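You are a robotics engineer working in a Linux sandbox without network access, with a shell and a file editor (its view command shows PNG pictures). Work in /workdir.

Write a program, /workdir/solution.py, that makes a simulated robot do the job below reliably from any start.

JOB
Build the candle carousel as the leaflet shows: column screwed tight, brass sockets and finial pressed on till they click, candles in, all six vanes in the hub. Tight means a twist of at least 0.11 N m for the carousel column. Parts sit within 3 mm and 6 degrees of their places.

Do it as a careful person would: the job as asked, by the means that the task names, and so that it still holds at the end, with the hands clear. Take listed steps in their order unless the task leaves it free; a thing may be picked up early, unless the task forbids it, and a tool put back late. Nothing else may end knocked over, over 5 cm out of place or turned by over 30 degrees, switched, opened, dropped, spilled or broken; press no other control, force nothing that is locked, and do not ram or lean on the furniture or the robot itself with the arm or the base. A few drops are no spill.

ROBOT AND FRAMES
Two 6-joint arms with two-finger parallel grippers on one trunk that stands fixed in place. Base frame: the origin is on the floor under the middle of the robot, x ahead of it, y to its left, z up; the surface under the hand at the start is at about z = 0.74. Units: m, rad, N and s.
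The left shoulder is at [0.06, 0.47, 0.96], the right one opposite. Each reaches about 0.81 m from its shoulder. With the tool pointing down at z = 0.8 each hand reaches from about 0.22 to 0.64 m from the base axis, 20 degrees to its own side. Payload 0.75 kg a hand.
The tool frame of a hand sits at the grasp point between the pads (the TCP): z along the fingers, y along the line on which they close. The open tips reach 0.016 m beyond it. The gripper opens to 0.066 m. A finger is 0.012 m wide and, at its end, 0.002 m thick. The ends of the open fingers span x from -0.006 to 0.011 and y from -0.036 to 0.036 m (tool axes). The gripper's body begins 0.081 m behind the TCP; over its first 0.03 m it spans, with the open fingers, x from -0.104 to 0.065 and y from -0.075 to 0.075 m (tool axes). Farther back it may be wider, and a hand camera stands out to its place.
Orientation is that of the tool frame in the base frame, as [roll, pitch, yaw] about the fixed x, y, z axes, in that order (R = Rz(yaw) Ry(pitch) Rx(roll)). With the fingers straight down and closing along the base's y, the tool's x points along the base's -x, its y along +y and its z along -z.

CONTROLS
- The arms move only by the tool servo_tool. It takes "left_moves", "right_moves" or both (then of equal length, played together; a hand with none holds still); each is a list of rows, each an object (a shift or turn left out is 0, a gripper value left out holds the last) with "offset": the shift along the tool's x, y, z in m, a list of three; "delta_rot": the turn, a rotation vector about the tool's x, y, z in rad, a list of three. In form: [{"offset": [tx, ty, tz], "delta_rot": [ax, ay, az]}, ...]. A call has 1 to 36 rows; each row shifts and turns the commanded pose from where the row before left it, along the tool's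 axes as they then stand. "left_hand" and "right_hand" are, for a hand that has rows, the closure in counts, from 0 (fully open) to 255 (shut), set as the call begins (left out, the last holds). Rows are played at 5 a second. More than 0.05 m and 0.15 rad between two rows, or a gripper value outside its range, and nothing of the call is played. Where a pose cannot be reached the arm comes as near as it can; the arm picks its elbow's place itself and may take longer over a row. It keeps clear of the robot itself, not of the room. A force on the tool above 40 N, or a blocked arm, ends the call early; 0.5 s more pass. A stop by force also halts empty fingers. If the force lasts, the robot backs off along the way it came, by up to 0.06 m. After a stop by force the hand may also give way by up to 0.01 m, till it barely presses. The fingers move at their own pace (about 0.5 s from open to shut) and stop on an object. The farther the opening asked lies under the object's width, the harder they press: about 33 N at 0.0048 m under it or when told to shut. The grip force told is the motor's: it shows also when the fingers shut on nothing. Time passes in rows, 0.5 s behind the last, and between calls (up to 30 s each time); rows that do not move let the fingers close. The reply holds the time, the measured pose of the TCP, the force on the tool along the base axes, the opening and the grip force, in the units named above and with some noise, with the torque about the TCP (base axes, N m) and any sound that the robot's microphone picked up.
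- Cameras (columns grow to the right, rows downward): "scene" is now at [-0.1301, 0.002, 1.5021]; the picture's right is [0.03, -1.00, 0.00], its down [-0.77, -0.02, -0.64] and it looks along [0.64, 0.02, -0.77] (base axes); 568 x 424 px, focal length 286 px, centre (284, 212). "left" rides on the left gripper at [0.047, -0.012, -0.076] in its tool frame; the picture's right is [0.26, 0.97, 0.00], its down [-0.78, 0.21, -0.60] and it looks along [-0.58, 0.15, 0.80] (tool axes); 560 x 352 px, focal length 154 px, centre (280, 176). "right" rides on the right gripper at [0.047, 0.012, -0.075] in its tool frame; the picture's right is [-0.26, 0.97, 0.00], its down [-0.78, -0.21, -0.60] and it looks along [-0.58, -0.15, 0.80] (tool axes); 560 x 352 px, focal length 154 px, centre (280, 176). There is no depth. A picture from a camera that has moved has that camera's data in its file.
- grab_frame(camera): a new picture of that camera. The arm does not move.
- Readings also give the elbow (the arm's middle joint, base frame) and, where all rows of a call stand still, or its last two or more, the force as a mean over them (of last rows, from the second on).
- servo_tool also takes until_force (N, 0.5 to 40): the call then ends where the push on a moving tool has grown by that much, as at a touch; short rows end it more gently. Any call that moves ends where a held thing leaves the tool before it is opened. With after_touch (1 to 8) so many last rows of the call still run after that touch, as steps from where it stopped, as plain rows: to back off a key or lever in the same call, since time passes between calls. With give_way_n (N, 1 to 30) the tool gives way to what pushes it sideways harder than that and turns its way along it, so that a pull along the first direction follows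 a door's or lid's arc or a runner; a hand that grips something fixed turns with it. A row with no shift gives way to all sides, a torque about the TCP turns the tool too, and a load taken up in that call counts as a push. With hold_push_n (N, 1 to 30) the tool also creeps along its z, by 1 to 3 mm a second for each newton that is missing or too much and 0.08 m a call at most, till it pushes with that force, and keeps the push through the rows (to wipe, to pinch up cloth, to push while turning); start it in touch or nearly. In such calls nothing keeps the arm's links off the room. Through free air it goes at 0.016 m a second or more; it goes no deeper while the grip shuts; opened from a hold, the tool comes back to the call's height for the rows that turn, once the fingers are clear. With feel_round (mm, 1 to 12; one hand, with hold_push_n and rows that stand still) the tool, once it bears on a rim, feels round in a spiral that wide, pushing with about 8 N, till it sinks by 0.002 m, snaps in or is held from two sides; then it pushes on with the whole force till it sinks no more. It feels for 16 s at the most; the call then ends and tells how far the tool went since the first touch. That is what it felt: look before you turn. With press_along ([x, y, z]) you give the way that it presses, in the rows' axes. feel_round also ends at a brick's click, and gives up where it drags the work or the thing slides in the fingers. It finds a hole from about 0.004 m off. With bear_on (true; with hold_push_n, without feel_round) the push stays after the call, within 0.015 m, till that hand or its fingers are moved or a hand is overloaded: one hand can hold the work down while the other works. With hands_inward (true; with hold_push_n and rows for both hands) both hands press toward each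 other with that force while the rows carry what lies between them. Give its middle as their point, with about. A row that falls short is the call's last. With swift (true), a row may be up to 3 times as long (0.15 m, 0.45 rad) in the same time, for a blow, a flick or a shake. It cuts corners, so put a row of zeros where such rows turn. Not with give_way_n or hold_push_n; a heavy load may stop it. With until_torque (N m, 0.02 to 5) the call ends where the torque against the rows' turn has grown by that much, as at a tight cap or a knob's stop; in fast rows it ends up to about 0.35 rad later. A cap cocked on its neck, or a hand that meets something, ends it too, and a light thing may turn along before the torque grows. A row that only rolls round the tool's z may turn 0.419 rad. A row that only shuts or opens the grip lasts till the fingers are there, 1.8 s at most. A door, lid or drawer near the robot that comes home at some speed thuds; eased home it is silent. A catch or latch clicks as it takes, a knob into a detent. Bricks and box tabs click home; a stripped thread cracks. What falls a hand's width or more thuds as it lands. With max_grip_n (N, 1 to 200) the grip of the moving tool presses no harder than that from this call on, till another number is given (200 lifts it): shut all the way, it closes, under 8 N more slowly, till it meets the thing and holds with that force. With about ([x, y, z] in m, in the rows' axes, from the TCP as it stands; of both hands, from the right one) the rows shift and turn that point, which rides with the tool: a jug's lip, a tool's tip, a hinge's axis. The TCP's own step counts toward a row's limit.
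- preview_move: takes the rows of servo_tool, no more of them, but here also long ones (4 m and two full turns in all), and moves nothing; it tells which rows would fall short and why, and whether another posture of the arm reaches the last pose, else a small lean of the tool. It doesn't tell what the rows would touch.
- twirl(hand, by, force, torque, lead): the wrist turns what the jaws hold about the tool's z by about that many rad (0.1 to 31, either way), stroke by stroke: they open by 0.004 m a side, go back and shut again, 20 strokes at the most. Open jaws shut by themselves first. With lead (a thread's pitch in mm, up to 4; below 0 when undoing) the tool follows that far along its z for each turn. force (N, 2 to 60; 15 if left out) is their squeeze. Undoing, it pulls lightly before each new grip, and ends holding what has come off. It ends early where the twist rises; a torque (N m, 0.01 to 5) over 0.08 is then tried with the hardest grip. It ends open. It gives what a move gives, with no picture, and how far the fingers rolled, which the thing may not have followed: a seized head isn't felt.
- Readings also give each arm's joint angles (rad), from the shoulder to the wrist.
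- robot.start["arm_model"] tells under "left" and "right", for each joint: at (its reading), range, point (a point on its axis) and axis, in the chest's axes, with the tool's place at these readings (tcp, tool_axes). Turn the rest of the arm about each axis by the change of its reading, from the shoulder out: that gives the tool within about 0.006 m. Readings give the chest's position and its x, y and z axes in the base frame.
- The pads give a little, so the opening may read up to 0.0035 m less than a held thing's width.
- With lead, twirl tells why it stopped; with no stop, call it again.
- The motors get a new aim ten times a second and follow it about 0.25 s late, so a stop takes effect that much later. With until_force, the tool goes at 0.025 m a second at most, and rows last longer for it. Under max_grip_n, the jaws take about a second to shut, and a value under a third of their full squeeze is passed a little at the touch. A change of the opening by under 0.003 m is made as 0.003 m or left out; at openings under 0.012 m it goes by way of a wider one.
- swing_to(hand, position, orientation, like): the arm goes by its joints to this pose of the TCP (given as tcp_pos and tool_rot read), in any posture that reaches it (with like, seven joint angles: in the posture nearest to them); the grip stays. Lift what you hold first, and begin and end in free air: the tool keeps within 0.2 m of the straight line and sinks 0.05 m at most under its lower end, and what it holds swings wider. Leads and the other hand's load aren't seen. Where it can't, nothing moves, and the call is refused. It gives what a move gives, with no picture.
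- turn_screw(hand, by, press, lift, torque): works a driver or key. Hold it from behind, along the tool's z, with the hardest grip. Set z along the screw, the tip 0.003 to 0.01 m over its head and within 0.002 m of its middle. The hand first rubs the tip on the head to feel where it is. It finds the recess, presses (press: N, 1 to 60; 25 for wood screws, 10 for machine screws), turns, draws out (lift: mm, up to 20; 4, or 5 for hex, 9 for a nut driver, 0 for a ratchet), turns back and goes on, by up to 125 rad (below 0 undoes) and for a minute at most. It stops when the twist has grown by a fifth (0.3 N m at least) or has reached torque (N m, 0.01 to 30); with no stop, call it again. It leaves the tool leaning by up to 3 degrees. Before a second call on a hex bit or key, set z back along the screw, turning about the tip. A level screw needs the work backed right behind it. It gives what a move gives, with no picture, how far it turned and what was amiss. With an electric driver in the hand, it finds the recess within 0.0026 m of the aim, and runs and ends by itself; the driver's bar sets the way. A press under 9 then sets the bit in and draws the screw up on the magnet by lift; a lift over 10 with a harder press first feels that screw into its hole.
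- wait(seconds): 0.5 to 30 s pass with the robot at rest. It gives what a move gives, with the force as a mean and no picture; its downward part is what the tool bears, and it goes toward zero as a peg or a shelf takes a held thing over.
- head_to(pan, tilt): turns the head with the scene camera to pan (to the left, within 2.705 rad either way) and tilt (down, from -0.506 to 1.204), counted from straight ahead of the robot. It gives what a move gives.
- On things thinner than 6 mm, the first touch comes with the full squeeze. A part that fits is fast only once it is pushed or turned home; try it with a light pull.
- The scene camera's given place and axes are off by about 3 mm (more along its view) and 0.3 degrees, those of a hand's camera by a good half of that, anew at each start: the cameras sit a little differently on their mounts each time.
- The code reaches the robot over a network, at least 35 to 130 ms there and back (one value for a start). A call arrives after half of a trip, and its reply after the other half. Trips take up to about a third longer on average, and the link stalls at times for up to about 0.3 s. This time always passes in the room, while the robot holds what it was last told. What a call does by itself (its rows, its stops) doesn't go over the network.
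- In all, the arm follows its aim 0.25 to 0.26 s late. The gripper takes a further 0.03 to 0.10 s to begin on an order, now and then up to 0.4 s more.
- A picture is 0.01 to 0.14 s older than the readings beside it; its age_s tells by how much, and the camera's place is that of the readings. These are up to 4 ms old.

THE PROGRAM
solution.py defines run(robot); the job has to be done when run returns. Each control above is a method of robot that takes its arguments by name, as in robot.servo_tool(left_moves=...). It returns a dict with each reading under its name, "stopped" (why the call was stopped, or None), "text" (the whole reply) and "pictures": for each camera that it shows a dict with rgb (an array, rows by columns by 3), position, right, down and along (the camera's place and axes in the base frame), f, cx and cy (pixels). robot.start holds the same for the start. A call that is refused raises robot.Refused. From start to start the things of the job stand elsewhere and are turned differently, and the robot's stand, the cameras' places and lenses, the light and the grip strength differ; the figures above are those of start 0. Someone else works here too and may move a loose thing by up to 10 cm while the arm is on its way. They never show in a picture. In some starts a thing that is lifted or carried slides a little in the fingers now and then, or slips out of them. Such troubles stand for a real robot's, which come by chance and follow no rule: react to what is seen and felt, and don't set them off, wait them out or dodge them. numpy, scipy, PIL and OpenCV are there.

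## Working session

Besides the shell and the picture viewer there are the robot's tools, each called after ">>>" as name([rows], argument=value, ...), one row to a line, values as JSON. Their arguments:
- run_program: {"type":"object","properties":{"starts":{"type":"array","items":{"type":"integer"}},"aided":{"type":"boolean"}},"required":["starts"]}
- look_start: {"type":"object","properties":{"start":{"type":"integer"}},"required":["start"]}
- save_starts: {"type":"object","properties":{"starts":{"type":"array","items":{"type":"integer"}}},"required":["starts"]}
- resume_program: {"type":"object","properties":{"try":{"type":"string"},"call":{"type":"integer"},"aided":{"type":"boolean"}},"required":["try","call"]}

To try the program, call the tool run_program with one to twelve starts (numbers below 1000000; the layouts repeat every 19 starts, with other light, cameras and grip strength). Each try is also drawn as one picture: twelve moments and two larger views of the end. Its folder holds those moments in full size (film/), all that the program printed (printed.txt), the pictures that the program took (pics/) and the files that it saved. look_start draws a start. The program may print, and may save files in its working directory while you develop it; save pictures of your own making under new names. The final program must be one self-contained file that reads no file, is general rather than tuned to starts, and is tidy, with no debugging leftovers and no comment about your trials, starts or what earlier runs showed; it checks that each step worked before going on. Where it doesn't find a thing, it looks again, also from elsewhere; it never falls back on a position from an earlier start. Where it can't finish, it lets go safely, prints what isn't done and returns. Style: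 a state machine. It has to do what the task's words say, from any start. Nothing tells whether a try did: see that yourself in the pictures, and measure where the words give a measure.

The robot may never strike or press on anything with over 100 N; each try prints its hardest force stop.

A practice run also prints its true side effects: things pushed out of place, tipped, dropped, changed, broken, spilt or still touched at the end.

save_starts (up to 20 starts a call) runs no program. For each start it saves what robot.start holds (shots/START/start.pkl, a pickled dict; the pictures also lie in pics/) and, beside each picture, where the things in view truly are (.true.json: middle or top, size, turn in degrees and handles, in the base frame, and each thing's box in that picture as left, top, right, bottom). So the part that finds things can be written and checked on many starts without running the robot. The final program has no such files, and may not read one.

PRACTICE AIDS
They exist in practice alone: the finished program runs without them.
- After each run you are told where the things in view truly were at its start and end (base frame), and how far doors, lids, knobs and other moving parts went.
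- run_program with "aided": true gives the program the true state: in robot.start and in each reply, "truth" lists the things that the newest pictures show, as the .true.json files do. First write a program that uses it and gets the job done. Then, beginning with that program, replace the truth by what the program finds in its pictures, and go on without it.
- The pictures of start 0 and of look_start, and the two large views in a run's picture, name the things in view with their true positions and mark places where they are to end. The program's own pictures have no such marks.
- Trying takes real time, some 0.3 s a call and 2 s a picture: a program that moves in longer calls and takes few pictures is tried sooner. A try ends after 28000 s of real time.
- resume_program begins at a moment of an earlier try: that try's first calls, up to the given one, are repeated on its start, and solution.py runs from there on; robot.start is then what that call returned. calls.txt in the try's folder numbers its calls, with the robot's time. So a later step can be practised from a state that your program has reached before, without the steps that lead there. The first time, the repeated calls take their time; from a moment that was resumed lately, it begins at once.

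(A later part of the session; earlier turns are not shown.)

```bash
cd /workdir/dev; cat m9_plan.py
```

```text
# ---------------------------------------------------------------- planning

class Handling:
    """How one kind of part is held, lifted and set down. Lengths are given in mm, angles in degrees.

    holds: (pose between the pads in the part's frame, width, cost for mounting)
    rests: (direction that points down, cost) for setting it down between two grips
    steepest, dread: the most that the hand may lean for mounting, and the cost of that lean
    """

    def __init__(self, holds, depth, steepest, rise, rests=(), squeeze=200, room=14, pace=1.0, dread=1.0):
        self.holds, self.depth, self.steepest, self.dread, self.rests = holds, depth / 1000, steepest, dread, rests
        self.rise, self.squeeze, self.room, self.pace = rise / 1000, squeeze, room / 1000, pace


def at(x, z, roll=0, yaw=0):
    return turn(2, np.radians(yaw)) @ shift(x / 1000, 0, z / 1000) @ turn(0, np.radians(roll))


def tipped(degrees):
    return np.array([np.sin(np.radians(degrees)), 0, -np.cos(np.radians(degrees))])


HANDLING = {
    'foot': Handling([(at(0, 25, yaw=yaw), 8, 0) for yaw in range(0, 90, 15)], 4, 50, 24, pace=0.25),
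    'column': Handling([(at(0, 45), 22, 0), (at(0, 70), 22, 0.4), (at(0, 124), 18, 1.5)], 7, 90, 30,
                       [(tipped(91.2), 0.5), (-EZ, 1.5)]),
    'socket': Handling([(at(0, 20), 19.7, 0), (at(0, 2.5), 18, np.inf)], 4, 10, 25,
                       [(-EZ, 0), (tipped(57.2), 0.5), (tipped(109.4), 0.5)]),
    'candle': Handling([(at(0, 34), 13, 0), (at(0, 50), 13, 0.3)], 5, 30, 30, [(-EZ, 0.5), (tipped(90), 1)],
                       squeeze=15, dread=16),
    'hub': Handling([(at(0, 12, yaw=90), 47.7, 0)], 4, 40, 55, [(-EZ, 0), (EX, 2)], room=18),
    'vane': Handling([(at(14, 5.5), 9.8, 0), (at(25, 5.5), 9.8, 0.7), (at(25, 5.75, roll=90), 11.5, 4), (at(0, -8, yaw=90), 8, np.inf)],
                     4, 45, 45, [((0.17, 0.47, -0.87), 0), ((0.12, 0.74, -0.66), 1), ((-0.11, 0.99, -0.07), 2), ((-0.13, 0.96, 0.26), 3)]),
    'finial': Handling([(at(0, 9.5), 15.2, 0)], 4, 10, 40, [(-EZ, 0), (tipped(90), 1)]),
}


class Grips:
    """The tool poses for holding one kind of part, by class and by spin about the part's axis.
    The class stays the same while the part is held; the spin is free, as the part looks the same."""

    def __init__(self, gripper, kind):
        shape, handling = SHAPES[kind], HANDLING[kind]
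        pitches = range(0, 181, 15) if shape.order != 1 else range(-170, 181, 10)
        pads, rows = shift(handling.depth * EZ - Gripper.TIP), []
        for (hold, width, cost), pitch, side in itertools.product(handling.holds, pitches, (0, 1)):
            G = hold @ hand_pose(np.zeros(3), 0, np.radians(pitch), np.pi * side) @ pads
            local = apply(inv(G), shape.skin)
            local[:, 1] = abs(local[:, 1])
            if gripper.body(local).min() > 0.005 and gripper.finger_gap(local, width / 1000 + 0.003).min() > 0:
                steepness, in_sight = abs(pitch) / handling.steepest, apply(inv(G), -0.03 * EZ)[0] < 0.05
                square = np.all(gripper.finger_gap(local[local[:, 1] > width / 2000 + 0.0004], width / 1000 - 0.001) > 0.0005)
                mounting = cost + 0.1 * side + handling.dread * steepness ** 2
                rows.append((G, width / 1000, mounting if steepness <= 1 and in_sight and square else np.inf))
        poses, self.widths, self.mounting = map(np.array, zip(*rows))
        spins = shape.order or 24
        self.poses = turn(2, 2 * np.pi * np.arange(spins) / spins) @ poses[:, None]
        self.openings = np.minimum(self.widths + handling.room, Gripper.WIDEST)
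        self.outlines = np.array([np.vstack([finger[:4] for finger in gripper.fingers(opening)] + [gripper.bulk])
                                  for opening in self.openings])


def turned_like(poses, T, angle=0.224):
    return T is not None and np.sum(poses[..., :3, :3] * T[:3, :3], (-1, -2)) > 1 + 2 * np.cos(angle)


class Leg:
    """One carry: a hand takes a part with a grip and brings it to a pose, which may be its goal.
    With a rough grip the part may turn as the fingers close, so it is carried the way it lay."""

    def __init__(self, hand, grip, width, opening, cost, target=None, final=False):
        self.hand, self.grip, self.width, self.opening, self.cost = hand, grip, width, opening, cost
        self.target, self.final, self.rough = target, final, target is None


class Planner:
    """Finds the cheapest chain of carries that brings a part to a goal, setting it down on the way if need be."""

    BACK, EXTRA_LEG, MOST_RESTS = 0.04, 2.5, 3

    def __init__(self, rig, gripper, rng):
        self.chains, self.gripper, self.rng = [rig.chain[hand] for hand in HANDS], gripper, rng
        self.grips, self.shunned, self.draw = {kind: Grips(gripper, kind) for kind in HANDLING}, [], 0

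    def renew(self):
        self.shunned, self.draw = [], self.draw + 1

    def shun(self, leg, T):
        """Keep further plans away from a grip that has not served with the part at a pose."""
        self.shunned.append((HANDS.index(leg.hand), T @ leg.grip))
        self.draw += 1

    def effort(self, kind, k, tools):
        """How awkward some grips are for a hand."""
        dislike = sum(2.5 * turned_like(tools, T, 0.5) * (norm(tools[:, :3, 3] - T[:3, 3]) < 0.02) for hand, T in self.shunned if hand == k)
        return strain(self.chains[k], self.chains[k].inverse(self.stops(kind, tools))).mean(0) + dislike

    def stops(self, kind, tools):
        """The poses that must be in reach with these: themselves, backed off, and lifted."""
        return np.array([tools, tools @ shift(0, 0, -self.BACK), shift(0, 0, HANDLING[kind].rise) @ tools])

    def reach_costs(self, kind, poses, mat):
        """How awkward each grip is for each hand, with the part at each pose."""
        grips = self.grips[kind]
        costs = np.full((len(poses), 2) + grips.poses.shape[:2], np.inf, np.float32)
        p, c, s = np.nonzero(np.einsum('pi,csi->pcs', poses[:, 2, :3], grips.poses[..., :3, 2]) < 0.1)
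        tools = poses[p] @ grips.poses[c, s]
        margins = np.where(grips.outlines[0, :, 2] > 0, -0.0005, 0.005)
        clear = np.all(heights(mat, apply(tools, grips.outlines[c])) > margins, 1)
        p, c, s, tools = p[clear], c[clear], s[clear], tools[clear]
        slant = 0.6 * (np.arccos(-tools[:, 2, 2].clip(-1, 1)) / 0.8) ** 2 + 2 * tools[:, 2, 1] ** 2
        for k in range(2):
            costs[p, k, c, s] = self.effort(kind, k, tools) + slant
        return costs

    def crowding(self, kind, space, chain, tool, width, opening):
        """The cost of the little room that the hand has on its way to and from a grip, and of anything that overhangs it."""
        gap, rise = np.inf, HANDLING[kind].rise
        for size, tools in ((opening, tool @ shift(0, 0, np.linspace(0, -self.BACK, 4))),
                            (width, shift(0, 0, np.linspace(0, rise, 3)) @ tool)):
            for gap in itertools.accumulate(space.gaps(chain, chain.inverse(tools), size), min, initial=gap):
                if gap < 0.0009:
                    return np.inf
        beyond = chain.inverse(np.array([tool @ shift(0, 0, -self.BACK - 0.025), shift(0, 0, rise + 0.02) @ tool]))
        return 0.002 / gap - 0.07 + (min(space.gaps(chain, beyond, opening)) < 0.003)

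    def resting_places(self, kind, space, rests=None, most=700):
        """Poses on the mat with room around them, and their costs. The same ones are drawn as long as they serve."""
        shape, n, rng = SHAPES[kind], 12 * most, np.random.default_rng(self.draw)
        downs, costs = map(np.array, zip(*(rests or HANDLING[kind].rests)))
        choice = rng.integers(len(downs), size=n)
        poses = turn(2, rng.uniform(-np.pi, np.pi, n)) @ laid(unit(downs))[choice]
        spots = rng.uniform(-1, 1, (n, 2)) * MAT_HALF - apply(poses, shape.middle)[:, :2]
        poses = shift(*spots.T, -(poses[:, 2, :3] @ shape.corners.T).min(1)) @ poses
        outline = apply(poses, shape.skin[::len(shape.skin) // 25])[..., :2]
        gaps = cKDTree(apply(inv(space.mat), space.points)[:, :2]).query(outline, distance_upper_bound=0.08)[0].min(1)
        keep = np.flatnonzero((gaps > 0.018) & np.all(abs(outline) < MAT_HALF, (1, 2)))[:most]
        return space.mat @ poses[keep], costs[choice[keep]] + 0.02 / gaps[keep]

    def plan(self, thing, goal, here, there=None, favour=None):
        """The first carry toward a goal, or None. Given the room as it is going to be (`there`),
        the part is only set aside, to where it can be taken from then."""
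        kind, T = thing.kind, thing.T
        if not thing.shape.order:
            T = T @ turn(2, np.arctan2(T[2, 1], T[2, 0]))
        poses, extra = np.array([T, goal]), np.zeros(0)
        costs = self.reach_costs(kind, poses, here.mat)
        costs[0] -= turned_like(T @ self.grips[kind].poses, favour)
        checked = set()
        steps, cost = (None, np.inf) if there else self.cheapest(kind, poses, costs, extra, checked, here, here)
        if cost > self.EXTRA_LEG + 1.5 and HANDLING[kind].rests and np.isfinite(costs[0]).any():
            places, extra = self.resting_places(kind, there or here)
            poses = np.vstack([poses, places])
            costs = np.vstack([costs] + [self.reach_costs(kind, places[k:k + 10], here.mat) for k in range(0, len(places), 10)])
            steps, cost = self.cheapest(kind, poses, costs, extra + self.EXTRA_LEG, checked, here, there or here)
        if steps is None:
            self.draw += 1
            return None
        grips, ((_, k, c, s), (p, _, _, spin)) = self.grips[kind], steps[:2]
        self.steps = steps, poses, costs  #dev
        grip = inv(thing.T) @ T @ grips.poses[c, s]
        return Leg(HANDS[k], grip, grips.widths[c], grips.openings[c], cost, poses[p] @ grips.poses[c, spin] @ inv(grip), p == 1)

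    def cheapest(self, kind, poses, costs, extra, checked, here, there):
        """Steps (pose, hand, class, spin) from pose 0 to pose 1. Room is checked only for steps that look best."""
        grips, best, found = self.grips[kind], costs.min(-1), (None, np.inf)
        for attempt in range(3000):
            holding, lying = [best[1] + grips.mounting], [np.full(len(extra), np.inf)]
            for _ in range(self.MOST_RESTS):
                lying.append((best[2:] + holding[-1]).min((1, 2)) + extra)
                via = (best[2:] + lying[-1][:, None, None]).min(0, initial=np.inf)
                holding.append(np.minimum(holding[0], via))
            if there is not here:
                holding[-1] = via
            cost = np.min(best[0] + holding[-1])
            if cost + 0.01 * attempt >= found[1]:
                break
            steps, p = [], 0
            for level in range(self.MOST_RESTS, -1, -1):
                k, c = np.unravel_index(np.argmin(best[p] + holding[level]), best[p].shape)
                direct = grips.mounting[c] if steps or there is here else np.inf
                after = int(np.argmin(best[:, k, c] + np.r_[np.inf, direct, lying[level]]))
                steps += [(n, k, c, costs[n, k, c].argmin()) for n in (p, after)]
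                p = after
                if p == 1:
                    break
            for p, k, c, s in sorted(set(steps) - checked):
                if np.isfinite(cost):
                    checked.add((p, k, c, s))
                    more = self.crowding(kind, there if p else here, self.chains[k], poses[p] @ grips.poses[c, s],
                                         grips.widths[c], grips.openings[c])
                    costs[p, k, c, s] += more
                    cost, best[p, k, c] = cost + more, costs[p, k, c].min()
            if cost < found[1]:
                found = steps, cost
        return found

    def rough_plan(self, thing, space, favour=None):
        """A carry for a part that lies where no proper grip reaches it, or None."""
        rng, n, best = self.rng, 12000, None
        holds, widths, _ = map(np.array, zip(*HANDLING[thing.kind].holds))
        surface = apply(thing.T, thing.shape.skin)
        for hand in (0, 1) * 20:
            if best and hand == 0:
                break
            chain, choice, depths = self.chains[hand], rng.integers(len(holds), size=n), rng.uniform(0.001, 0.005, n)
            azimuths = np.arctan2(*(thing.middle - chain.shoulder)[1::-1]) + rng.normal(0, 0.8, n)
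            tools = hand_pose((thing.T @ holds[choice])[:, :3, 3], azimuths, rng.uniform(0, 1, n), rng.uniform(-np.pi, np.pi, n))
            if favour is not None:
                tools[:1000, :3, :3] = Rotation.from_rotvec(rng.normal(0, 0.04, (1000, 3))).as_matrix() @ favour[:3, :3]
            tools = tools @ shift(np.c_[rng.normal(0, 0.0015, (n, 2)), depths] - Gripper.TIP)
            openings = np.minimum(widths[choice] / 1000 + rng.uniform(0.006, 0.022, n), Gripper.WIDEST)
            skews = tools[:, :3, 1] @ thing.T[:3, 0 if thing.shape.order == 1 else 2]
            costs = self.effort(thing.kind, hand, tools) + 8 * skews ** 2 + 0.005 / depths - 2 * turned_like(tools, favour)
            for side in (-0.5, 0.5):
                costs[heights(space.mat, apply(tools @ shift(0, side * openings, 0), Gripper.TIP)) < 0] = np.inf
            for k in np.argsort(costs)[:2500]:
                if costs[k] < (best.cost if best else np.inf):
                    local = apply(shift(0, 0, np.arange(3) * 0.005) @ inv(tools[k]), surface)
                    gap, width = self.gripper.finger_gap(local, openings[k]).min(), widths[choice[k]] / 1000
                    if gap > 0.0015:
                        cost = costs[k] + 0.003 / gap + self.crowding(thing.kind, space, chain, tools[k], width, openings[k])
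                        if cost < (best.cost if best else np.inf):
                            best = Leg(HANDS[hand], inv(thing.T) @ tools[k], width, openings[k], cost)
        return best

    @staticmethod
    def hold(arm, leg):
        return inv(arm.load[1]) if arm.load else leg.grip

    def target(self, kind, arm, leg, space, targets, costs=0.0):
        """The best of some poses for the part as the hand now holds it, or None."""
        tools = targets @ self.hold(arm, leg)
        costs = costs + strain(arm.chain, arm.chain.inverse(self.stops(kind, tools)), 0.015).mean(0) + 2 * tools[:, 2, 2] + 2
        best, least = None, np.inf
        for k in np.argsort(costs)[:400]:
            if costs[k] < least:
                cost = costs[k] + self.crowding(kind, space, arm.chain, shift(0, 0, 0.002) @ tools[k], leg.width, leg.opening)
                best, least = (targets[k], cost) if cost < least else (best, least)
        return best

    def spot(self, thing, goal, arm, leg, space):
        """A pose on the open mat for a held part turned the way it lay, if possible with a way on to its goal; or None."""
        places, costs = self.resting_places(thing.kind, space, [(-thing.T[2, :3], 0)], 3000)
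        tips = apply(places @ self.hold(arm, leg), np.vstack(self.gripper.fingers(leg.opening)))
        places = shift(0, 0, np.maximum(space.mat[2, 3] - tips[..., 2].min(1), 0)) @ places
        costs = 2 * costs + 15 * np.maximum(norm((places[:, :3, 3] - arm.chain.shoulder)[:, :2]) - 0.46, 0)
        for _ in range(8):
            T = self.target(thing.kind, arm, leg, space, places, costs)
            if T is None or self.plan(Thing(thing.kind, T), goal, space):
                break
            costs += turned_like(places, T, 0.7) * (1 + 3 * (norm(places[:, :3, 3] - T[:3, 3]) < 0.08))
        return T
```

```bash
cd /workdir/dev; sed -n 1,330p mb_job.py
```

```text
# ---------------------------------------------------------------- building

class Fitting:
    """How a part goes home (mm): its leading point's height in its own frame, how far above its
    seat it first meets its host and comes to rest, and from how far off it still finds its way.
    It is tried with the hand aimed `push` below it. A part that clicks has a ledge for the fingertips to press on."""

    def __init__(self, lead, touch, rest, capture, push=3, ledge=0):
        self.lead, self.touch, self.rest, self.capture = lead / 1000 * EZ, touch / 1000, rest / 1000, capture / 1000
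        self.push, self.ledge, self.clicks = push / 1000, ledge / 1000, ledge > 0


FITTING = {'column': Fitting(0, 11.5, 5, 1.3), 'socket': Fitting(0, 6.2, 0, 1.3, ledge=10.3),
           'candle': Fitting(0, 14.6, 0, 1.1), 'hub': Fitting(0, 40.3, 0, 1.8, push=7),
           'vane': Fitting(-13, 13, 0, 1.1), 'finial': Fitting(0, 10.3, 0, 1.2, push=5, ledge=21)}


def likeliest(capture, vague, misses):
    """Where about its mark a hole is best tried for, given the places where it was not."""
    step = 0.00025
    grid = (np.moveaxis(np.indices((65, 65)), 0, -1) - 32) * step
    odds = (1 + np.sum((grid @ np.linalg.inv(0.0007 ** 2 * np.eye(2) + np.outer(vague, vague))) * grid, -1) / 3) ** -2.5
    for miss in misses:
        odds *= 1 - 0.9 / (1 + (norm(grid - miss) / capture) ** 6)
    return grid.reshape(-1, 2)[ndimage.gaussian_filter(odds, 0.6 * capture / step).argmax()]


class Builder:
    """The state machine. Each state is a method that gives the next state."""

    HOVER = 0.004

    def __init__(self, robot):
        self.rng = np.random.default_rng(0)
        self.body = Body(robot, self.rng)
        self.bench, self.planner = Bench(self.body, self.rng), Planner(self.body.rig, self.body.gripper, self.rng)
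        self.sited = self.tidy = self.tight = self.doubt = False
        self.model = self.part = self.slot = self.leg = self.arm = self.stand = self.last_seen = None
        self.ghost, self.cleared, self.stuck, self.views, self.misses = [], [], [], [], []
        self.moved, self.seated, self.unseen = collections.Counter(), {}, np.zeros(3)
        self.searches, self.jams, self.attempts = 0, 0, collections.Counter()

    def run(self, state=None):
        state = state or self.survey
        for step in itertools.count():
            checkpoint(self, state)  #dev
            self.attempts[state.__name__] += 1
            if self.attempts[state.__name__] > 30 or step > 1000:
                state = self.finish
            try:
                state = state()
            except (Trouble, self.body.robot.Refused, ArithmeticError, LookupError, ValueError, cv2.error) as trouble:
                print(f'{state.__name__}: {trouble}')
                log('TROUBLE', trouble, '' if isinstance(trouble, Trouble) else __import__('traceback').format_exc())  #dev
                state = None if state == self.finish else self.recover
            if state is None:
                break
        undone = [] if self.tight else ['column']
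        undone += [slot.kind for slot in self.bench.parts[2:] if slot not in self.bench.built or not self.seated.get(slot)]
        print('Not done or not sure: ' + ', '.join(undone) if undone else 'The carousel is built.')

    def progress(self):
        self.attempts.clear()
        self.planner.renew()
        return self.choose

    def again(self, reason, times):
        """Whether to try once more for a reason; not after so many times in a row."""
        self.attempts[reason] += 1
        return self.attempts[reason] % (times + 1) > 0

    # ---- deciding

    def survey(self):
        for arm in self.body.arms.values():
            arm.resync()
            arm.follow(arm.sweep(arm.goal, self.body.waiting_posture(arm)), opening=0.03)
        self.bench.survey()
        return self.choose

    def seek(self):
        """Look for missing parts: first where one was last seen, then all over the table."""
        self.searches += 1
        if self.last_seen is not None and self.searches < 3:
            self.bench.seek(self.last_seen, 0.06 + 0.06 * self.searches, 5)
        else:
            self.bench.seek(self.bench.mat.T[:3, 3], 1.0, 12)
        return self.finish if self.bench.missing() and self.searches > 5 else self.choose

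    def choose_site(self):
        """Pick a place on the mat for the foot where one arm reaches all round the carousel."""
        bench = self.bench
        places = apply(bench.mat.T, box(np.linspace(-0.085, 0.075, 17), np.arange(-0.21, 0.021, 0.01), (0,)))

        def distances(thing):
            return cKDTree(apply(thing.T, thing.shape.skin)[:, :2]).query(places[:, :2])[0]

        places = places[np.min([distances(thing) for thing in bench.fixtures + self.stuck], 0) > 0.1]
        loose = np.array([thing.middle for thing in bench.loose])
        crowd = sum(np.clip(((0.18 if thing.kind == 'vane' else 0.135) - distances(thing)) / 0.035, 0, 1) for thing in bench.loose)
        options = []
        for arm in self.body.arms.values():
            away = (places - arm.chain.shoulder)[:, :2]
            far = np.clip((norm((loose - arm.chain.shoulder)[:, :2]) - 0.58) / 0.08, 0, 1).sum()
            cost = (np.maximum(norm(away) - 0.49, 0) / 0.03) ** 2 + crowd + 0.7 * far + 3 * norm(places - bench.foot.T[:3, 3])
            options += zip(cost, shift(places) @ turn(2, np.arctan2(away[:, 1], away[:, 0])))
        space = Space(self.body.gripper, bench.mat, bench.fixtures)
        for _, T in sorted(options, key=lambda option: option[0]):
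            if self.planner.plan(bench.foot, T, space):
                log('site', mm(apply(inv(bench.mat.T), T[:3, 3])), [round(norm((T[:3, 3] - a.chain.shoulder)[:2]), 3) for a in self.body.arms.values()])  #dev
                self.model, self.cleared = carousel(T), []
                return self.choose
        raise Trouble('the foot is out of reach')

    def room_to_be(self):
        """The room around the part in hand, with the carousel as it will stand when its turn comes."""
        return Space(self.body.gripper, self.bench.mat, self.bench.things(self.part) + self.ghost)

    def plan(self, favour=None, rough=False):
        here = self.bench.space(self.part)
        self.leg = self.planner.plan(self.part, self.slot.T, here, self.room_to_be() if self.ghost else None, favour)
        if rough and self.leg is None:
            self.leg = self.planner.rough_plan(self.part, here, favour)
        if self.leg:
            self.arm = self.body.arms[self.leg.hand]
        log('plan', self.part.kind, 'aside' if self.ghost else '', describe(self))  #dev
        return self.leg is not None

    def from_site(self, part):
        return norm((apply(part.T, part.shape.skin) - self.model[0].T[:3, 3])[:, :2]).min()

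    def in_the_way(self, part):
        """Sets up the moving of a part if the carousel would cover it or keep the hand from it."""
        centre = self.model[0].T[:3, 3]
        rank = sum(norm(other.middle - centre) < norm(part.middle - centre) for other in self.bench.loose if other.kind == part.kind)
        self.part, self.slot = part, [slot for slot in self.model if slot.kind == part.kind][rank]
        self.ghost = self.model[:self.model.index(self.slot)]
        covered = self.from_site(part) < FOOT_RADIUS + (0.008 if self.moved[part] else 0.015)
        if covered or self.from_site(part) > 0.3 or self.moved[part]:
            return covered
        spaces = [Space(self.body.gripper, self.bench.mat, self.bench.fixtures + ghost) for ghost in (self.ghost, [])]
        with_it = self.planner.plan(part, self.slot.T, spaces[0])
        without = with_it and with_it.cost > 3 and self.planner.plan(part, self.slot.T, spaces[1])
        return not with_it or bool(without) and with_it.cost > without.cost + 3

    def clear_site(self):
        """Set aside what is in the way, bring the foot to its site, and set aside what the foot kept the hand from."""
        for part in self.bench.loose:
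            if part not in self.cleared:
                if not self.in_the_way(part):
                    self.cleared.append(part)
                elif self.moved[part] < 4 and self.plan(rough=True):
                    return self.approach
        stuck = [part for part in self.bench.loose if self.from_site(part) < FOOT_RADIUS + 0.008]
        if stuck and not self.sited:
            self.stuck += stuck
            return self.choose_site
        self.part, self.slot, self.ghost, self.tidy = self.bench.foot, self.model[0], [], self.sited
        if self.tidy:
            return self.choose
        return self.approach if self.plan() else self.choose_site

    def unchecked(self):
        return [slot for slot in self.bench.parts[2:] if slot in self.bench.built and slot not in self.seated]

    def choose(self):
        """Decide what comes next in the leaflet's order."""
        bench = self.bench
        slots = bench.free_slots()
        parts = [part for part in bench.loose if slots and part.kind == slots[0].kind]
        self.tight &= bench.parts[1] in bench.built
        self.seated = {slot: sure for slot, sure in self.seated.items() if slot in bench.built}
        if self.unchecked() and not self.doubt:
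            return self.review
        if self.doubt or self.tight and not slots:
            return self.inspect
        if bench.missing() and (self.searches < 3 or not parts):
            return self.seek
        if not self.tidy:
            return self.clear_site if self.model else self.choose_site
        if not self.tight and bench.parts[1] in bench.built:
            return self.screw
        near = min((arm.chain.shoulder for arm in self.body.arms.values()), key=lambda p: norm(p - bench.foot.middle))
        slots = sorted((slot for slot in slots if slot.kind == slots[0].kind), key=lambda slot: -norm(slot.middle - near))
        parts.sort(key=lambda part: (part is not self.part) * norm(part.middle - bench.foot.middle))
        self.ghost = []
        for rough, self.slot, self.part in itertools.product((False, True), slots[:2], parts):
            if self.plan(rough=rough):
                return self.approach
        raise Trouble(f'no way to take a {self.slot.kind}')

    # ---- taking

    def approach(self):
        """Look at the part from close by, and plan its grip anew on what is seen."""
        bench, arm, part, before = self.bench, self.arm, self.part, self.part.T @ self.leg.grip
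        space = bench.space()
        marks = apply(before, Gripper.TIP + box(*[(-0.012, 0.012)] * 2, (-0.005,)))
        self.views = self.body.look_from(arm, glances(arm, space, before @ shift(0, 0, -0.03), marks, 3, self.rng), space)
        if not self.views:
            raise Trouble('no room to look at it')
        if not bench.refit(part, self.views):
            return self.lose(part.middle)
        if not self.plan(before, rough=part is not bench.foot):
            return self.choose
        move = inv(before) @ part.T @ self.leg.grip
        alike_ = self.arm is arm and norm(move[:3, 3]) < 0.025 and norm(rotvec(move)) < 0.7
        return self.grasp if alike_ or self.attempts['approach'] % 3 == 0 else self.approach

    def lose(self, place):
        """Forget the part, to look for it anew: near a place if one is given, else everywhere."""
        self.last_seen, self.searches = place, 0
        if self.part is self.bench.foot:
            self.bench.built[:1], self.doubt = [self.part], True
        elif self.part in self.bench.loose:
            self.bench.loose.remove(self.part)
        return self.choose

    def grasp(self):
        bench, arm, part, leg = self.bench, self.arm, self.part, self.leg
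        tool = part.T @ leg.grip
        self.body.travel(arm, arm.chain.inverse(tool @ shift(0, 0, -Planner.BACK)), bench.space(), opening=leg.opening)
        arm.ease(tool @ shift(0, 0, -0.02), tool @ shift(0, 0, -0.008))
        view = arm.look()
        fit = refine(part.shape, part.T, self.views + [view], bench.around(part), reach=(2, 1.5, 1.2), spread=(0.002, 0.015))
        own = refine(part.shape, fit.T, [view], bench.around(part), reach=(1.5,), spread=(1e-4, 0.002))
        log('close', round(fit.score, 2), round(own.score, 2), change(part.T, fit.T, part.shape))  #dev
        note('close', [view], [(part.shape, fit.T)])  #dev
        if own.score < 0.3 and own.seen > 15 and self.again('unclear', 1):
            arm.glide(tool @ shift(0, 0, -Planner.BACK))
            return self.approach
        miss = arm.settle(fit.T @ leg.grip, within=(0.001, 0.001, 0.025), tries=7)
        if norm(miss[:3]) > 0.0025 and self.again('missed', 2):
            log('MISSED', mm(miss[:3]), arm.force)  #dev
            self.back_off()
            return self.approach
        off = inv(arm.T) @ fit.T @ leg.grip
        arm.rest(6, opening=0, max_grip_n=HANDLING[part.kind].squeeze)
        log('shut', mm(miss[:3]), 'width', mm(arm.opening), mm(leg.width))  #dev
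        if arm.empty or not (leg.rough or -0.004 < arm.opening - leg.width < 0.0015):
            raise Trouble(f'the fingers did not close on the {part.kind} as meant')
        arm.load = part.shape, shift(apply(off, Gripper.TIP) * [1, 0, 1]) @ turn(1, rotvec(off)[1]) @ shift(-Gripper.TIP) @ inv(leg.grip)
        arm.pace, arm.heard, self.misses, self.unseen = HANDLING[part.kind].pace, '', [], np.zeros(3)
        (bench.built if part is bench.foot else bench.loose).remove(part)
        return self.lift

    def lift(self):
        """Draw the gripped part up, by steps if it may stand in a hole. If it sticks, let go to take it anew."""
        arm, part, start, heavy = self.arm, self.part, self.arm.T, self.part is self.bench.foot
        most, stuck = 7.5 + 3 * heavy + 2 * self.jams, False
        for drawn in shift(0, 0, np.array([0.005, 0.011, 0.018] if part.kind in RACK_PLACES else [])) @ start:
            with contextlib.suppress(Trouble):
                arm.settle(drawn, arm.load[1][:3, 3], (0.001, 0.0025, 0.02), tries=3)
            stuck = -arm.force[2] > most or arm.T[2, 3] < drawn[2, 3] - 0.006
            if stuck:
                break
        else:
            arm.glide(shift(0, 0, HANDLING[part.kind].rise) @ start, 0.008, rest=2)
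        log('lift', mm(arm.T[:3, 3] - start[:3, 3]), arm.force)  #dev
        if not arm.empty and (stuck or -arm.force[2] > most):
            log('JAM')  #dev
            self.jams += 1
            arm.glide(start, 0.008, rest=2)
            self.let_go()
            self.leave()
            return self.approach
        self.check_grip(arm.look())
        return self.mount if self.leg.final and not heavy else self.set_down

    def check_grip(self, view, least=0.0):
        """Follow any sliding of the held part between the fingers, beyond a least distance. Gives its turn."""
        arm, shape, held = self.arm, self.arm.load[0], shift(-self.unseen) @ self.arm.load[1]
        if arm.empty:
            raise Trouble(f'the {self.part.kind} has left the fingers')
        lens = copy.copy(view)
        lens.T, lens.hiders = arm.seat, []
        fit = find_held(shape, held, lens, -arm.T[2, :3])
        log('held', round(fit.score, 2), round(fit.seen), change(held, fit.T, shape), 'w', mm(arm.opening), truth(Thing(self.part.kind, arm.T @ fit.T)))  #dev
        note('held', [lens], [(shape, fit.T), (shape, held)])  #dev
        if fit.score < 0.35 or norm(apply(fit.T, shape.corners) - apply(held, shape.corners)).max() < least:
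            return 0.0
        arm.load = shape, shift(self.unseen) @ fit.T
        return norm(rotvec(fit.T @ inv(held)))

    def check_depth(self, point, too_high):
        """A point of the held part has touched down too high by reckoning. The camera is least sure
        of how far off the part is, so it is taken to lie farther along the line of sight."""
        arm, (shape, held) = self.arm, self.arm.load
        ray = unit((point - arm.seat[:3, 3]) * [1, 0, 1])
        rise = arm.T[2, :3] @ ray
        slide = -too_high * rise / (rise ** 2 + 0.15) * ray
        self.unseen, arm.load = self.unseen + slide, (shape, shift(slide) @ held)
        log('depth', mm(too_high), mm(self.unseen))  #dev

    # ---- putting

    def let_go(self):
        arm = self.arm
        arm.nudge(np.zeros(6), rest=1)
        T = arm.T @ arm.load[1]
        arm.rest(4, opening=self.leg.opening, max_grip_n=200)
        arm.load = None
        return T

    def back_off(self):
        self.arm.glide(self.arm.T @ shift(0, 0, -Planner.BACK), 0.01)

    def leave(self):
        (self.bench.built if self.part is self.bench.foot else self.bench.loose).insert(0, self.part)
        self.back_off()

    def set_down(self):
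        """Put the held part on the mat: where it was planned, else wherever there is room."""
        bench, arm, part, leg = self.bench, self.arm, self.part, self.leg
        space = bench.space()
        target = None if leg.target is None else self.planner.target(part.kind, arm, leg, space, leg.target[None])
        if target is None and part is not bench.foot:
            target = self.planner.spot(part, self.slot.T, arm, leg, self.room_to_be())
        if target is None:
            target = part.T
        self.body.travel(arm, arm.chain.inverse(shift(0, 0, HANDLING[part.kind].rise) @ target @ inv(arm.load[1])), space, rest=2)
        self.check_grip(arm.look())
        tool = target @ inv(arm.load[1])
        arm.ease(shift(0, 0, 0.011) @ tool, shift(0, 0, 0.004) @ tool)
        arm.settle(shift(0, 0, 0.003) @ tool, within=(0.004, 0.002, 0.025), tries=4)
        end = arm.sink(Gripper.TIP, apply(tool, Gripper.TIP)[2] - 0.0005)
        log('down', mm(end - apply(tool, Gripper.TIP)))  #dev
        part.place = shift(*(self.let_go()[:2, 3] - target[:2, 3]), 0) @ target
        self.moved[part] += 1
```

```bash
cd /workdir/dev; sed -n 331,606p mb_job.py
```

```text
        self.leave()
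        if part is bench.foot:
            self.sited = leg.target is not None
            return self.progress()
        return self.progress() if self.ghost and not leg.rough else self.choose

    def aim(self, space):
        """The pose in which the held part is to be mounted: in its slot, else in another free one. None if there is none."""
        bench, order = self.bench, self.slot.shape.order or 48
        for self.slot in [self.slot] + [slot for slot in bench.parts if slot.kind == self.slot.kind]:
            if self.slot in bench.built or self.slot.host not in bench.built:
                continue
            goal = self.planner.target(self.slot.kind, self.arm, self.leg, space, self.slot.T @ turn(2, 2 * np.pi * np.arange(order) / order))
            if goal is not None:
                return goal
        return None

    def mount(self):
        """Find the held part's place by sight, then feel for it."""
        bench, arm, fitting = self.bench, self.arm, FITTING[self.slot.kind]
        space, rise = bench.space(), shift(0, 0, HANDLING[self.slot.kind].rise)
        goal = self.aim(space)
        if goal is None or self.attempts['mount'] % 4 == 0 or norm(self.unseen) > 0.0035:
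            self.planner.shun(self.leg, self.leg.target)
            self.leg.target, self.leg.final = None, False
            return self.set_down
        marks = apply(goal, fitting.lead + fitting.touch * EZ + ring(0.009, 0, 6))
        views = self.body.look_from(arm, glances(arm, space, rise @ goal @ inv(arm.load[1]), marks, 3, self.rng), space)
        if not views:
            raise Trouble('no room to look at its place')
        self.check_grip(views[-1])
        if not bench.refit_built(self.slot.host, views) or bench.shows(self.slot, views):
            bench.refind_carousel()
            return self.mount
        if norm(apply(goal, self.slot.shape.middle) - self.slot.middle) > 0.012:
            return self.mount
        goal = alike(self.slot.T, goal, self.slot.shape.order)
        self.body.travel(arm, arm.chain.inverse(rise @ goal @ inv(arm.load[1])), bench.space())
        if self.feel_for(goal):
            return self.release
        arm.glide(shift(0, 0, rise[2, 3] - fitting.touch - self.HOVER) @ arm.T, 0.01)
        return self.mount

    def feel_for(self, goal):
        """Lower the held part at one likely spot after another till it goes in; false if it has not."""
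        arm, slot, fitting = self.arm, self.slot, FITTING[self.slot.kind]
        vague = np.cross(arm.T[:3, 1], EZ)[:2] * (0.0005 + 0.012 * norm(apply(arm.load[1], fitting.lead) - Gripper.TIP))
        arm.ease(shift(0, 0, fitting.touch + 0.008) @ goal @ inv(arm.load[1]))
        for _ in range(3 if fitting.clicks else 5):
            point, mark = apply(arm.load[1], fitting.lead), apply(goal, fitting.lead) + fitting.touch * EZ
            misses = [apply(tool, point)[:2] for tried, tool in self.misses if tried is slot]
            aim, way = np.r_[likeliest(fitting.capture, vague, misses), fitting.touch], arm.rates(point)[:3, 1]
            arm.settle(shift(aim + self.HOVER * way / way[2]) @ goal @ inv(arm.load[1]), point)
            reached = arm.sink(point, mark[2] - 0.0045, self.HOVER + 0.0025, fitting.push) - mark
            log('peck', mm(aim[:2]), mm(reached), 'tool', mm(reached * [1, 1, 0] @ arm.T[:3, :3]))  #dev
            if (self.press_home if slot.kind == 'socket' else self.slide_home)(shift(*reached[:2], 0) @ goal):
                return True
            self.misses.append((slot, shift(-mark) @ arm.T))
            arm.lift(apply(arm.load[1], fitting.lead), mark[2] + max(reached[2], 0) + self.HOVER)
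            arm.anchor()
            view = arm.look()
            if self.check_grip(view, 0.0012) > 0.07:
                break
            point = apply(arm.load[1], fitting.lead)
            too_high = apply(self.misses[-1][1], point)[2]
            if slot.kind in ('column', 'candle', 'vane') and abs(too_high) < 0.004:
                self.check_depth(point, too_high)
            if slot.kind == 'vane':
                self.bench.follow_spin(slot.host, view)
                goal = slot.T
        return False

    def slide_home(self, goal):
        """Take a part that has been lowered on to its seat; false if it has not found its way."""
        arm, fitting = self.arm, FITTING[self.slot.kind]
        tool, point, seat = goal @ inv(arm.load[1]), apply(arm.load[1], fitting.lead), apply(goal, fitting.lead)[2]
        height = apply(arm.T, point)[2] - seat
        if height > fitting.touch - 0.003:
            return False
        while height > fitting.rest + 0.007:
            level = max(height - 0.008, fitting.rest + 0.004)
            arm.settle(shift(0, 0, level) @ tool, point, (0.001, 0.002, 0.03), tries=2)
            height = apply(arm.T, point)[2] - seat
            log('slide', mm(level), mm(apply(arm.T, point) - apply(tool, point)), arm.force)  #dev
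            if height > level + 0.005:
                break
        height = arm.sink(point, seat + fitting.rest - 0.001)[2] - seat
        log('sunk', mm(height), arm.force)  #dev
        return fitting.clicks or height < fitting.touch - 0.005

    def press_home(self, goal):
        """Let the fingertips slide down on to a socket's flange, and press; false if it stays on top of its pin."""
        arm, (shape, held), ledge = self.arm, self.arm.load, FITTING['socket'].ledge * EZ
        arm.rest(2, max_grip_n=6)
        arm.press(apply(goal @ inv(held), Gripper.TIP) * [1, 1, 0] + apply(goal, ledge) * EZ, 30)
        if arm.heard or apply(arm.T, Gripper.TIP)[2] < apply(goal, ledge)[2] + 0.0025:
            return True
        arm.rest(4, max_grip_n=200)
        arm.load = shape, shift((Gripper.TIP - apply(held, ledge)) * EZ) @ held
        return False

    def release(self):
        slot, foot = self.slot, self.bench.foot
        self.bench.built.append(slot)
        T = self.let_go()
        if slot.kind == 'hub':
            slot.place = alike(slot.place, inv(slot.host.T) @ T, 0)
        if self.arm.heard and FITTING[slot.kind].clicks:
            self.seated[slot], foot.place = True, shift(*(T[:2, 3] - slot.T[:2, 3]), 0) @ foot.T
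        self.back_off()
        self.stand = self.arm.T
        return self.check

    def review(self):
        """Get ready to check a part that has been found on the carousel."""
        slot = self.slot = self.unchecked()[0]
        self.seated[slot], leg = False, self.planner.plan(slot, slot.T, self.bench.space(slot))
        if not (leg and leg.final):
            return self.choose
        self.leg, self.arm, self.stand = leg, self.body.arms[leg.hand], leg.target @ leg.grip @ shift(0, 0, -Planner.BACK)
        self.arm.heard = ''
        return self.check

    def check(self):
        """See that the part stays in its place with the fingers off."""
        bench, arm, slot, fitting = self.bench, self.arm, self.slot, FITTING[self.slot.kind]
        space = bench.space()
        views = self.body.look_from(arm, glances(arm, space, self.stand, apply(slot.T, slot.shape.probes[0][::6]), 2, self.rng), space)
        views = views or [arm.look()]
        if slot.kind not in ('column', 'finial'):
            bench.refit_built(slot if slot.kind == 'hub' else slot.host, views)
        expected = shift(0, 0, fitting.rest) @ slot.T
        fit = max((refine(slot.shape, shift(0, 0, height) @ expected, views, bench.around(slot), reach=(4, 3, 2, 1.5, 1.2), spread=(0.003, 0.06))
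                   for height in np.arange(0, fitting.touch - fitting.rest, 0.004)), key=lambda fit: fit.score - 5 * fit.T[2, 3])
        log('check', slot.kind, round(fit.score, 2), round(fit.seen), change(expected, fit.T, slot.shape), arm.heard, truth(slot))  #dev
        note('check', views, [(slot.shape, fit.T)])  #dev
        self.part, off = Thing(slot.kind, fit.T), fit.T[:3, 3] - expected[:3, 3]
        there = fit.score > 0.3 and norm(off[:2]) < 0.004
        pressed = not fitting.clicks or self.attempts['reseat'] > 1
        if self.seated.get(slot) or fitting.clicks and arm.heard or there and pressed and off[2] < 0.0022:
            self.seated[slot] = True
            return self.progress()
        if not there:
            bench.refind_carousel()
            if slot not in bench.built:
                return self.lose(slot.middle)
        if self.again('unseated', 3 if fitting.clicks else 2):
            return self.reseat if there else self.check
        if there and not fitting.clicks:
            bench.built.remove(slot)
            bench.loose.append(self.part)
            return self.choose
        self.seated[slot] = False
        return self.progress()

    def reseat(self):
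        """Press home a part that sits high or askew in its place."""
        arm, slot, leg, fitting = self.arm, self.slot, self.leg, FITTING[self.slot.kind]
        order, lean = slot.shape.order or 48, unit(self.part.T[:3, 2] * [1, 1, 0])
        poses = shift(self.part.T[:3, 3] - slot.T[:3, 3]) @ slot.T @ turn(2, 2 * np.pi * np.arange(order) / order)
        T = self.planner.target(slot.kind, arm, leg, self.bench.space(slot), poses, -0.3 * abs((poses @ leg.grip)[:, :3, 1] @ lean))
        if T is None:
            raise Trouble(f'no room to press the {slot.kind}')
        tool, opening = T @ leg.grip, leg.opening
        if slot.kind == 'finial':
            tool, opening = shift(0, 0, T[2, 3] + fitting.ledge + 0.003 - apply(tool, Gripper.TIP)[2]) @ tool, 0.009
        self.body.travel(arm, arm.chain.inverse(tool @ shift(0, 0, -Planner.BACK)), self.bench.space(), opening=opening)
        arm.ease(tool @ shift(0, 0, -0.02), tool @ shift(0, 0, -0.008))
        arm.settle(tool, within=(0.0006, 0.001, 0.02))
        if slot.kind != 'finial':
            arm.rest(8, opening=0, max_grip_n=6)
        log('reseat', mm(arm.opening), abs(tool[:3, 1] @ lean), truth(slot))  #dev
        arm.press(apply(tool, Gripper.TIP), 30 if fitting.clicks else 7)
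        arm.rest(4, opening=leg.opening, max_grip_n=200)
        self.back_off()
        return self.check

    # ---- screwing

    def screw(self):
        """Turn the column down from above, stroke by stroke, till the twist has risen and stays up."""
        bench, column = self.bench, self.bench.parts[1]
        arm = self.arm = min(self.body.arms.values(), key=lambda arm: norm(arm.chain.shoulder - column.middle))
        space, side = bench.space(), arm.chain.side

        def grip(height, roll):
            q = arm.chain.inverse(column.T @ hand_pose(height * EZ))
            return arm.chain.forward(np.r_[q[:5], side * roll])

        above = grip(0.215, -2.6)
        views = self.body.look_from(arm, glances(arm, space, above, apply(column.T, ring(0.012, 0.12, 6)), 3, self.rng), space)
        fit = refine(column.shape, shift(0, 0, 0.003) @ column.T, views, bench.around(column), reach=(6, 4, 3, 2, 1.5, 1.2),
                     spread=(0.004, 0.004, 0.004, 0.02, 0.02, 0.1))
        log('column', round(fit.score, 2), change(column.T, fit.T, column.shape))  #dev
        note('column', views, [(column.shape, fit.T)])  #dev
        if fit.score < 0.35:
            bench.refind_carousel()
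            return self.screw
        bench.foot.place = shift(*(fit.T[:2, 3] - column.T[:2, 3]), 0) @ bench.foot.T
        self.body.travel(arm, arm.chain.inverse(above), space, opening=0.046)
        height, twists = 0.11 + fit.T[2, 3] - column.T[2, 3], [0.03]
        arm.ease(grip(height + 0.05, -2.6), grip(height + 0.025, -2.6), grip(height + 0.003, -2.6))
        for stroke in range(9):
            arm.settle(grip(height, -2.6), np.zeros(3), (0.0007, 0.002, 0.02))
            arm.rest(6, opening=0, max_grip_n=24 if stroke < 6 else 200)
            if not 0.018 < arm.opening < 0.029:
                raise Trouble('the fingers did not close on the column')
            roll, high = -2.6, 0
            while roll < 2.79 and high < 3:
                roll = min(2.8, roll + (0.25 if high else 0.6 if stroke > 2 else 1.35))
                height = arm.T[2, 3] - column.T[2, 3]
                arm.roll(grip(height, roll), 6)
                twist = (arm.reply[arm.hand + '_wrist_torque'][2] + arm.rest()[arm.hand + '_wrist_torque'][2]) / 2
                rise = twist - min(np.median(twists), 0.05)
                high = 3 if rise > 0.22 else high + 1 if rise > 0.13 else 0
                twists.append(twist)
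            log('stroke', stroke, mm(height), mm(arm.opening), mm(arm.T[:2, 3] - column.T[:2, 3]), np.round(twists[-9:], 2))  #dev
            arm.nudge(np.zeros(6), rest=1)
            arm.rest(3, opening=0.044)
            self.tight = high == 3
            if self.tight:
                break
            height = max(0.11, height)
            arm.follow(arm.sweep(arm.goal, arm.chain.inverse(grip(height + 0.002, -2.6))))
            arm.resync()
        arm.glide(shift(0, 0, 0.1) @ arm.T, 0.015)
        bench.refind_carousel()
        return self.progress() if self.tight else self.choose

    # ---- ending

    def inspect(self):
        """See that everything is still on the carousel."""
        self.doubt, count = False, len(self.bench.built)
        self.bench.refind_carousel()
        if len(self.bench.built) < count:
            self.last_seen, self.searches = self.bench.foot.middle, 0
        return self.finish if self.tight and not self.bench.free_slots() + self.unchecked() else self.choose

    def recover(self):
        """After a mishap: get clear, and carry on with the part if it is still held."""
        arm, self.doubt = self.body.busy, self.sited
        if arm is None or self.model is None and not self.bench.loose:
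            return self.choose if self.bench.loose else self.survey
        arm.resync()
        if arm.load:
            arm.rest(5, opening=0)
            final = self.leg.final and self.part is not self.bench.foot
            arrived = final and norm(apply(arm.T, arm.load[1][:3, 3]) - self.slot.T[:3, 3]) < FITTING[self.slot.kind].touch + 0.008
            if arrived and (arm.heard or arm.empty):
                return self.release
            if not arm.empty:
                with contextlib.suppress(Trouble):
                    arm.glide(shift(0, 0, 0.6 * HANDLING[self.part.kind].rise) @ arm.T, 0.01)
                arm.rest(2, max_grip_n=HANDLING[self.part.kind].squeeze)
                return self.mount if final else self.set_down
        elif self.leg and self.part in self.bench.things():
            self.planner.shun(self.leg, self.part.T)
        dropped, arm.load = arm.load, None
        arm.rest(3, opening=min(max(arm.opening, self.leg.width if dropped else 0) + 0.012, Gripper.WIDEST), max_grip_n=200)
        with contextlib.suppress(Trouble):
            arm.glide(arm.T @ shift(0, 0, -0.03), 0.01)
        if dropped:
            return self.lose(apply(arm.T, Gripper.TIP))
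        return self.lose(None) if self.part in self.bench.loose and not self.again('in vain', 1) else self.choose

    def finish(self):
        """Put down what is still held, and take the hand out of the way."""
        if self.arm and self.arm.load:
            self.leg.target = None
            self.set_down()
        self.body.park(self.bench.space())


def run(robot):
    Builder(robot).run()
```

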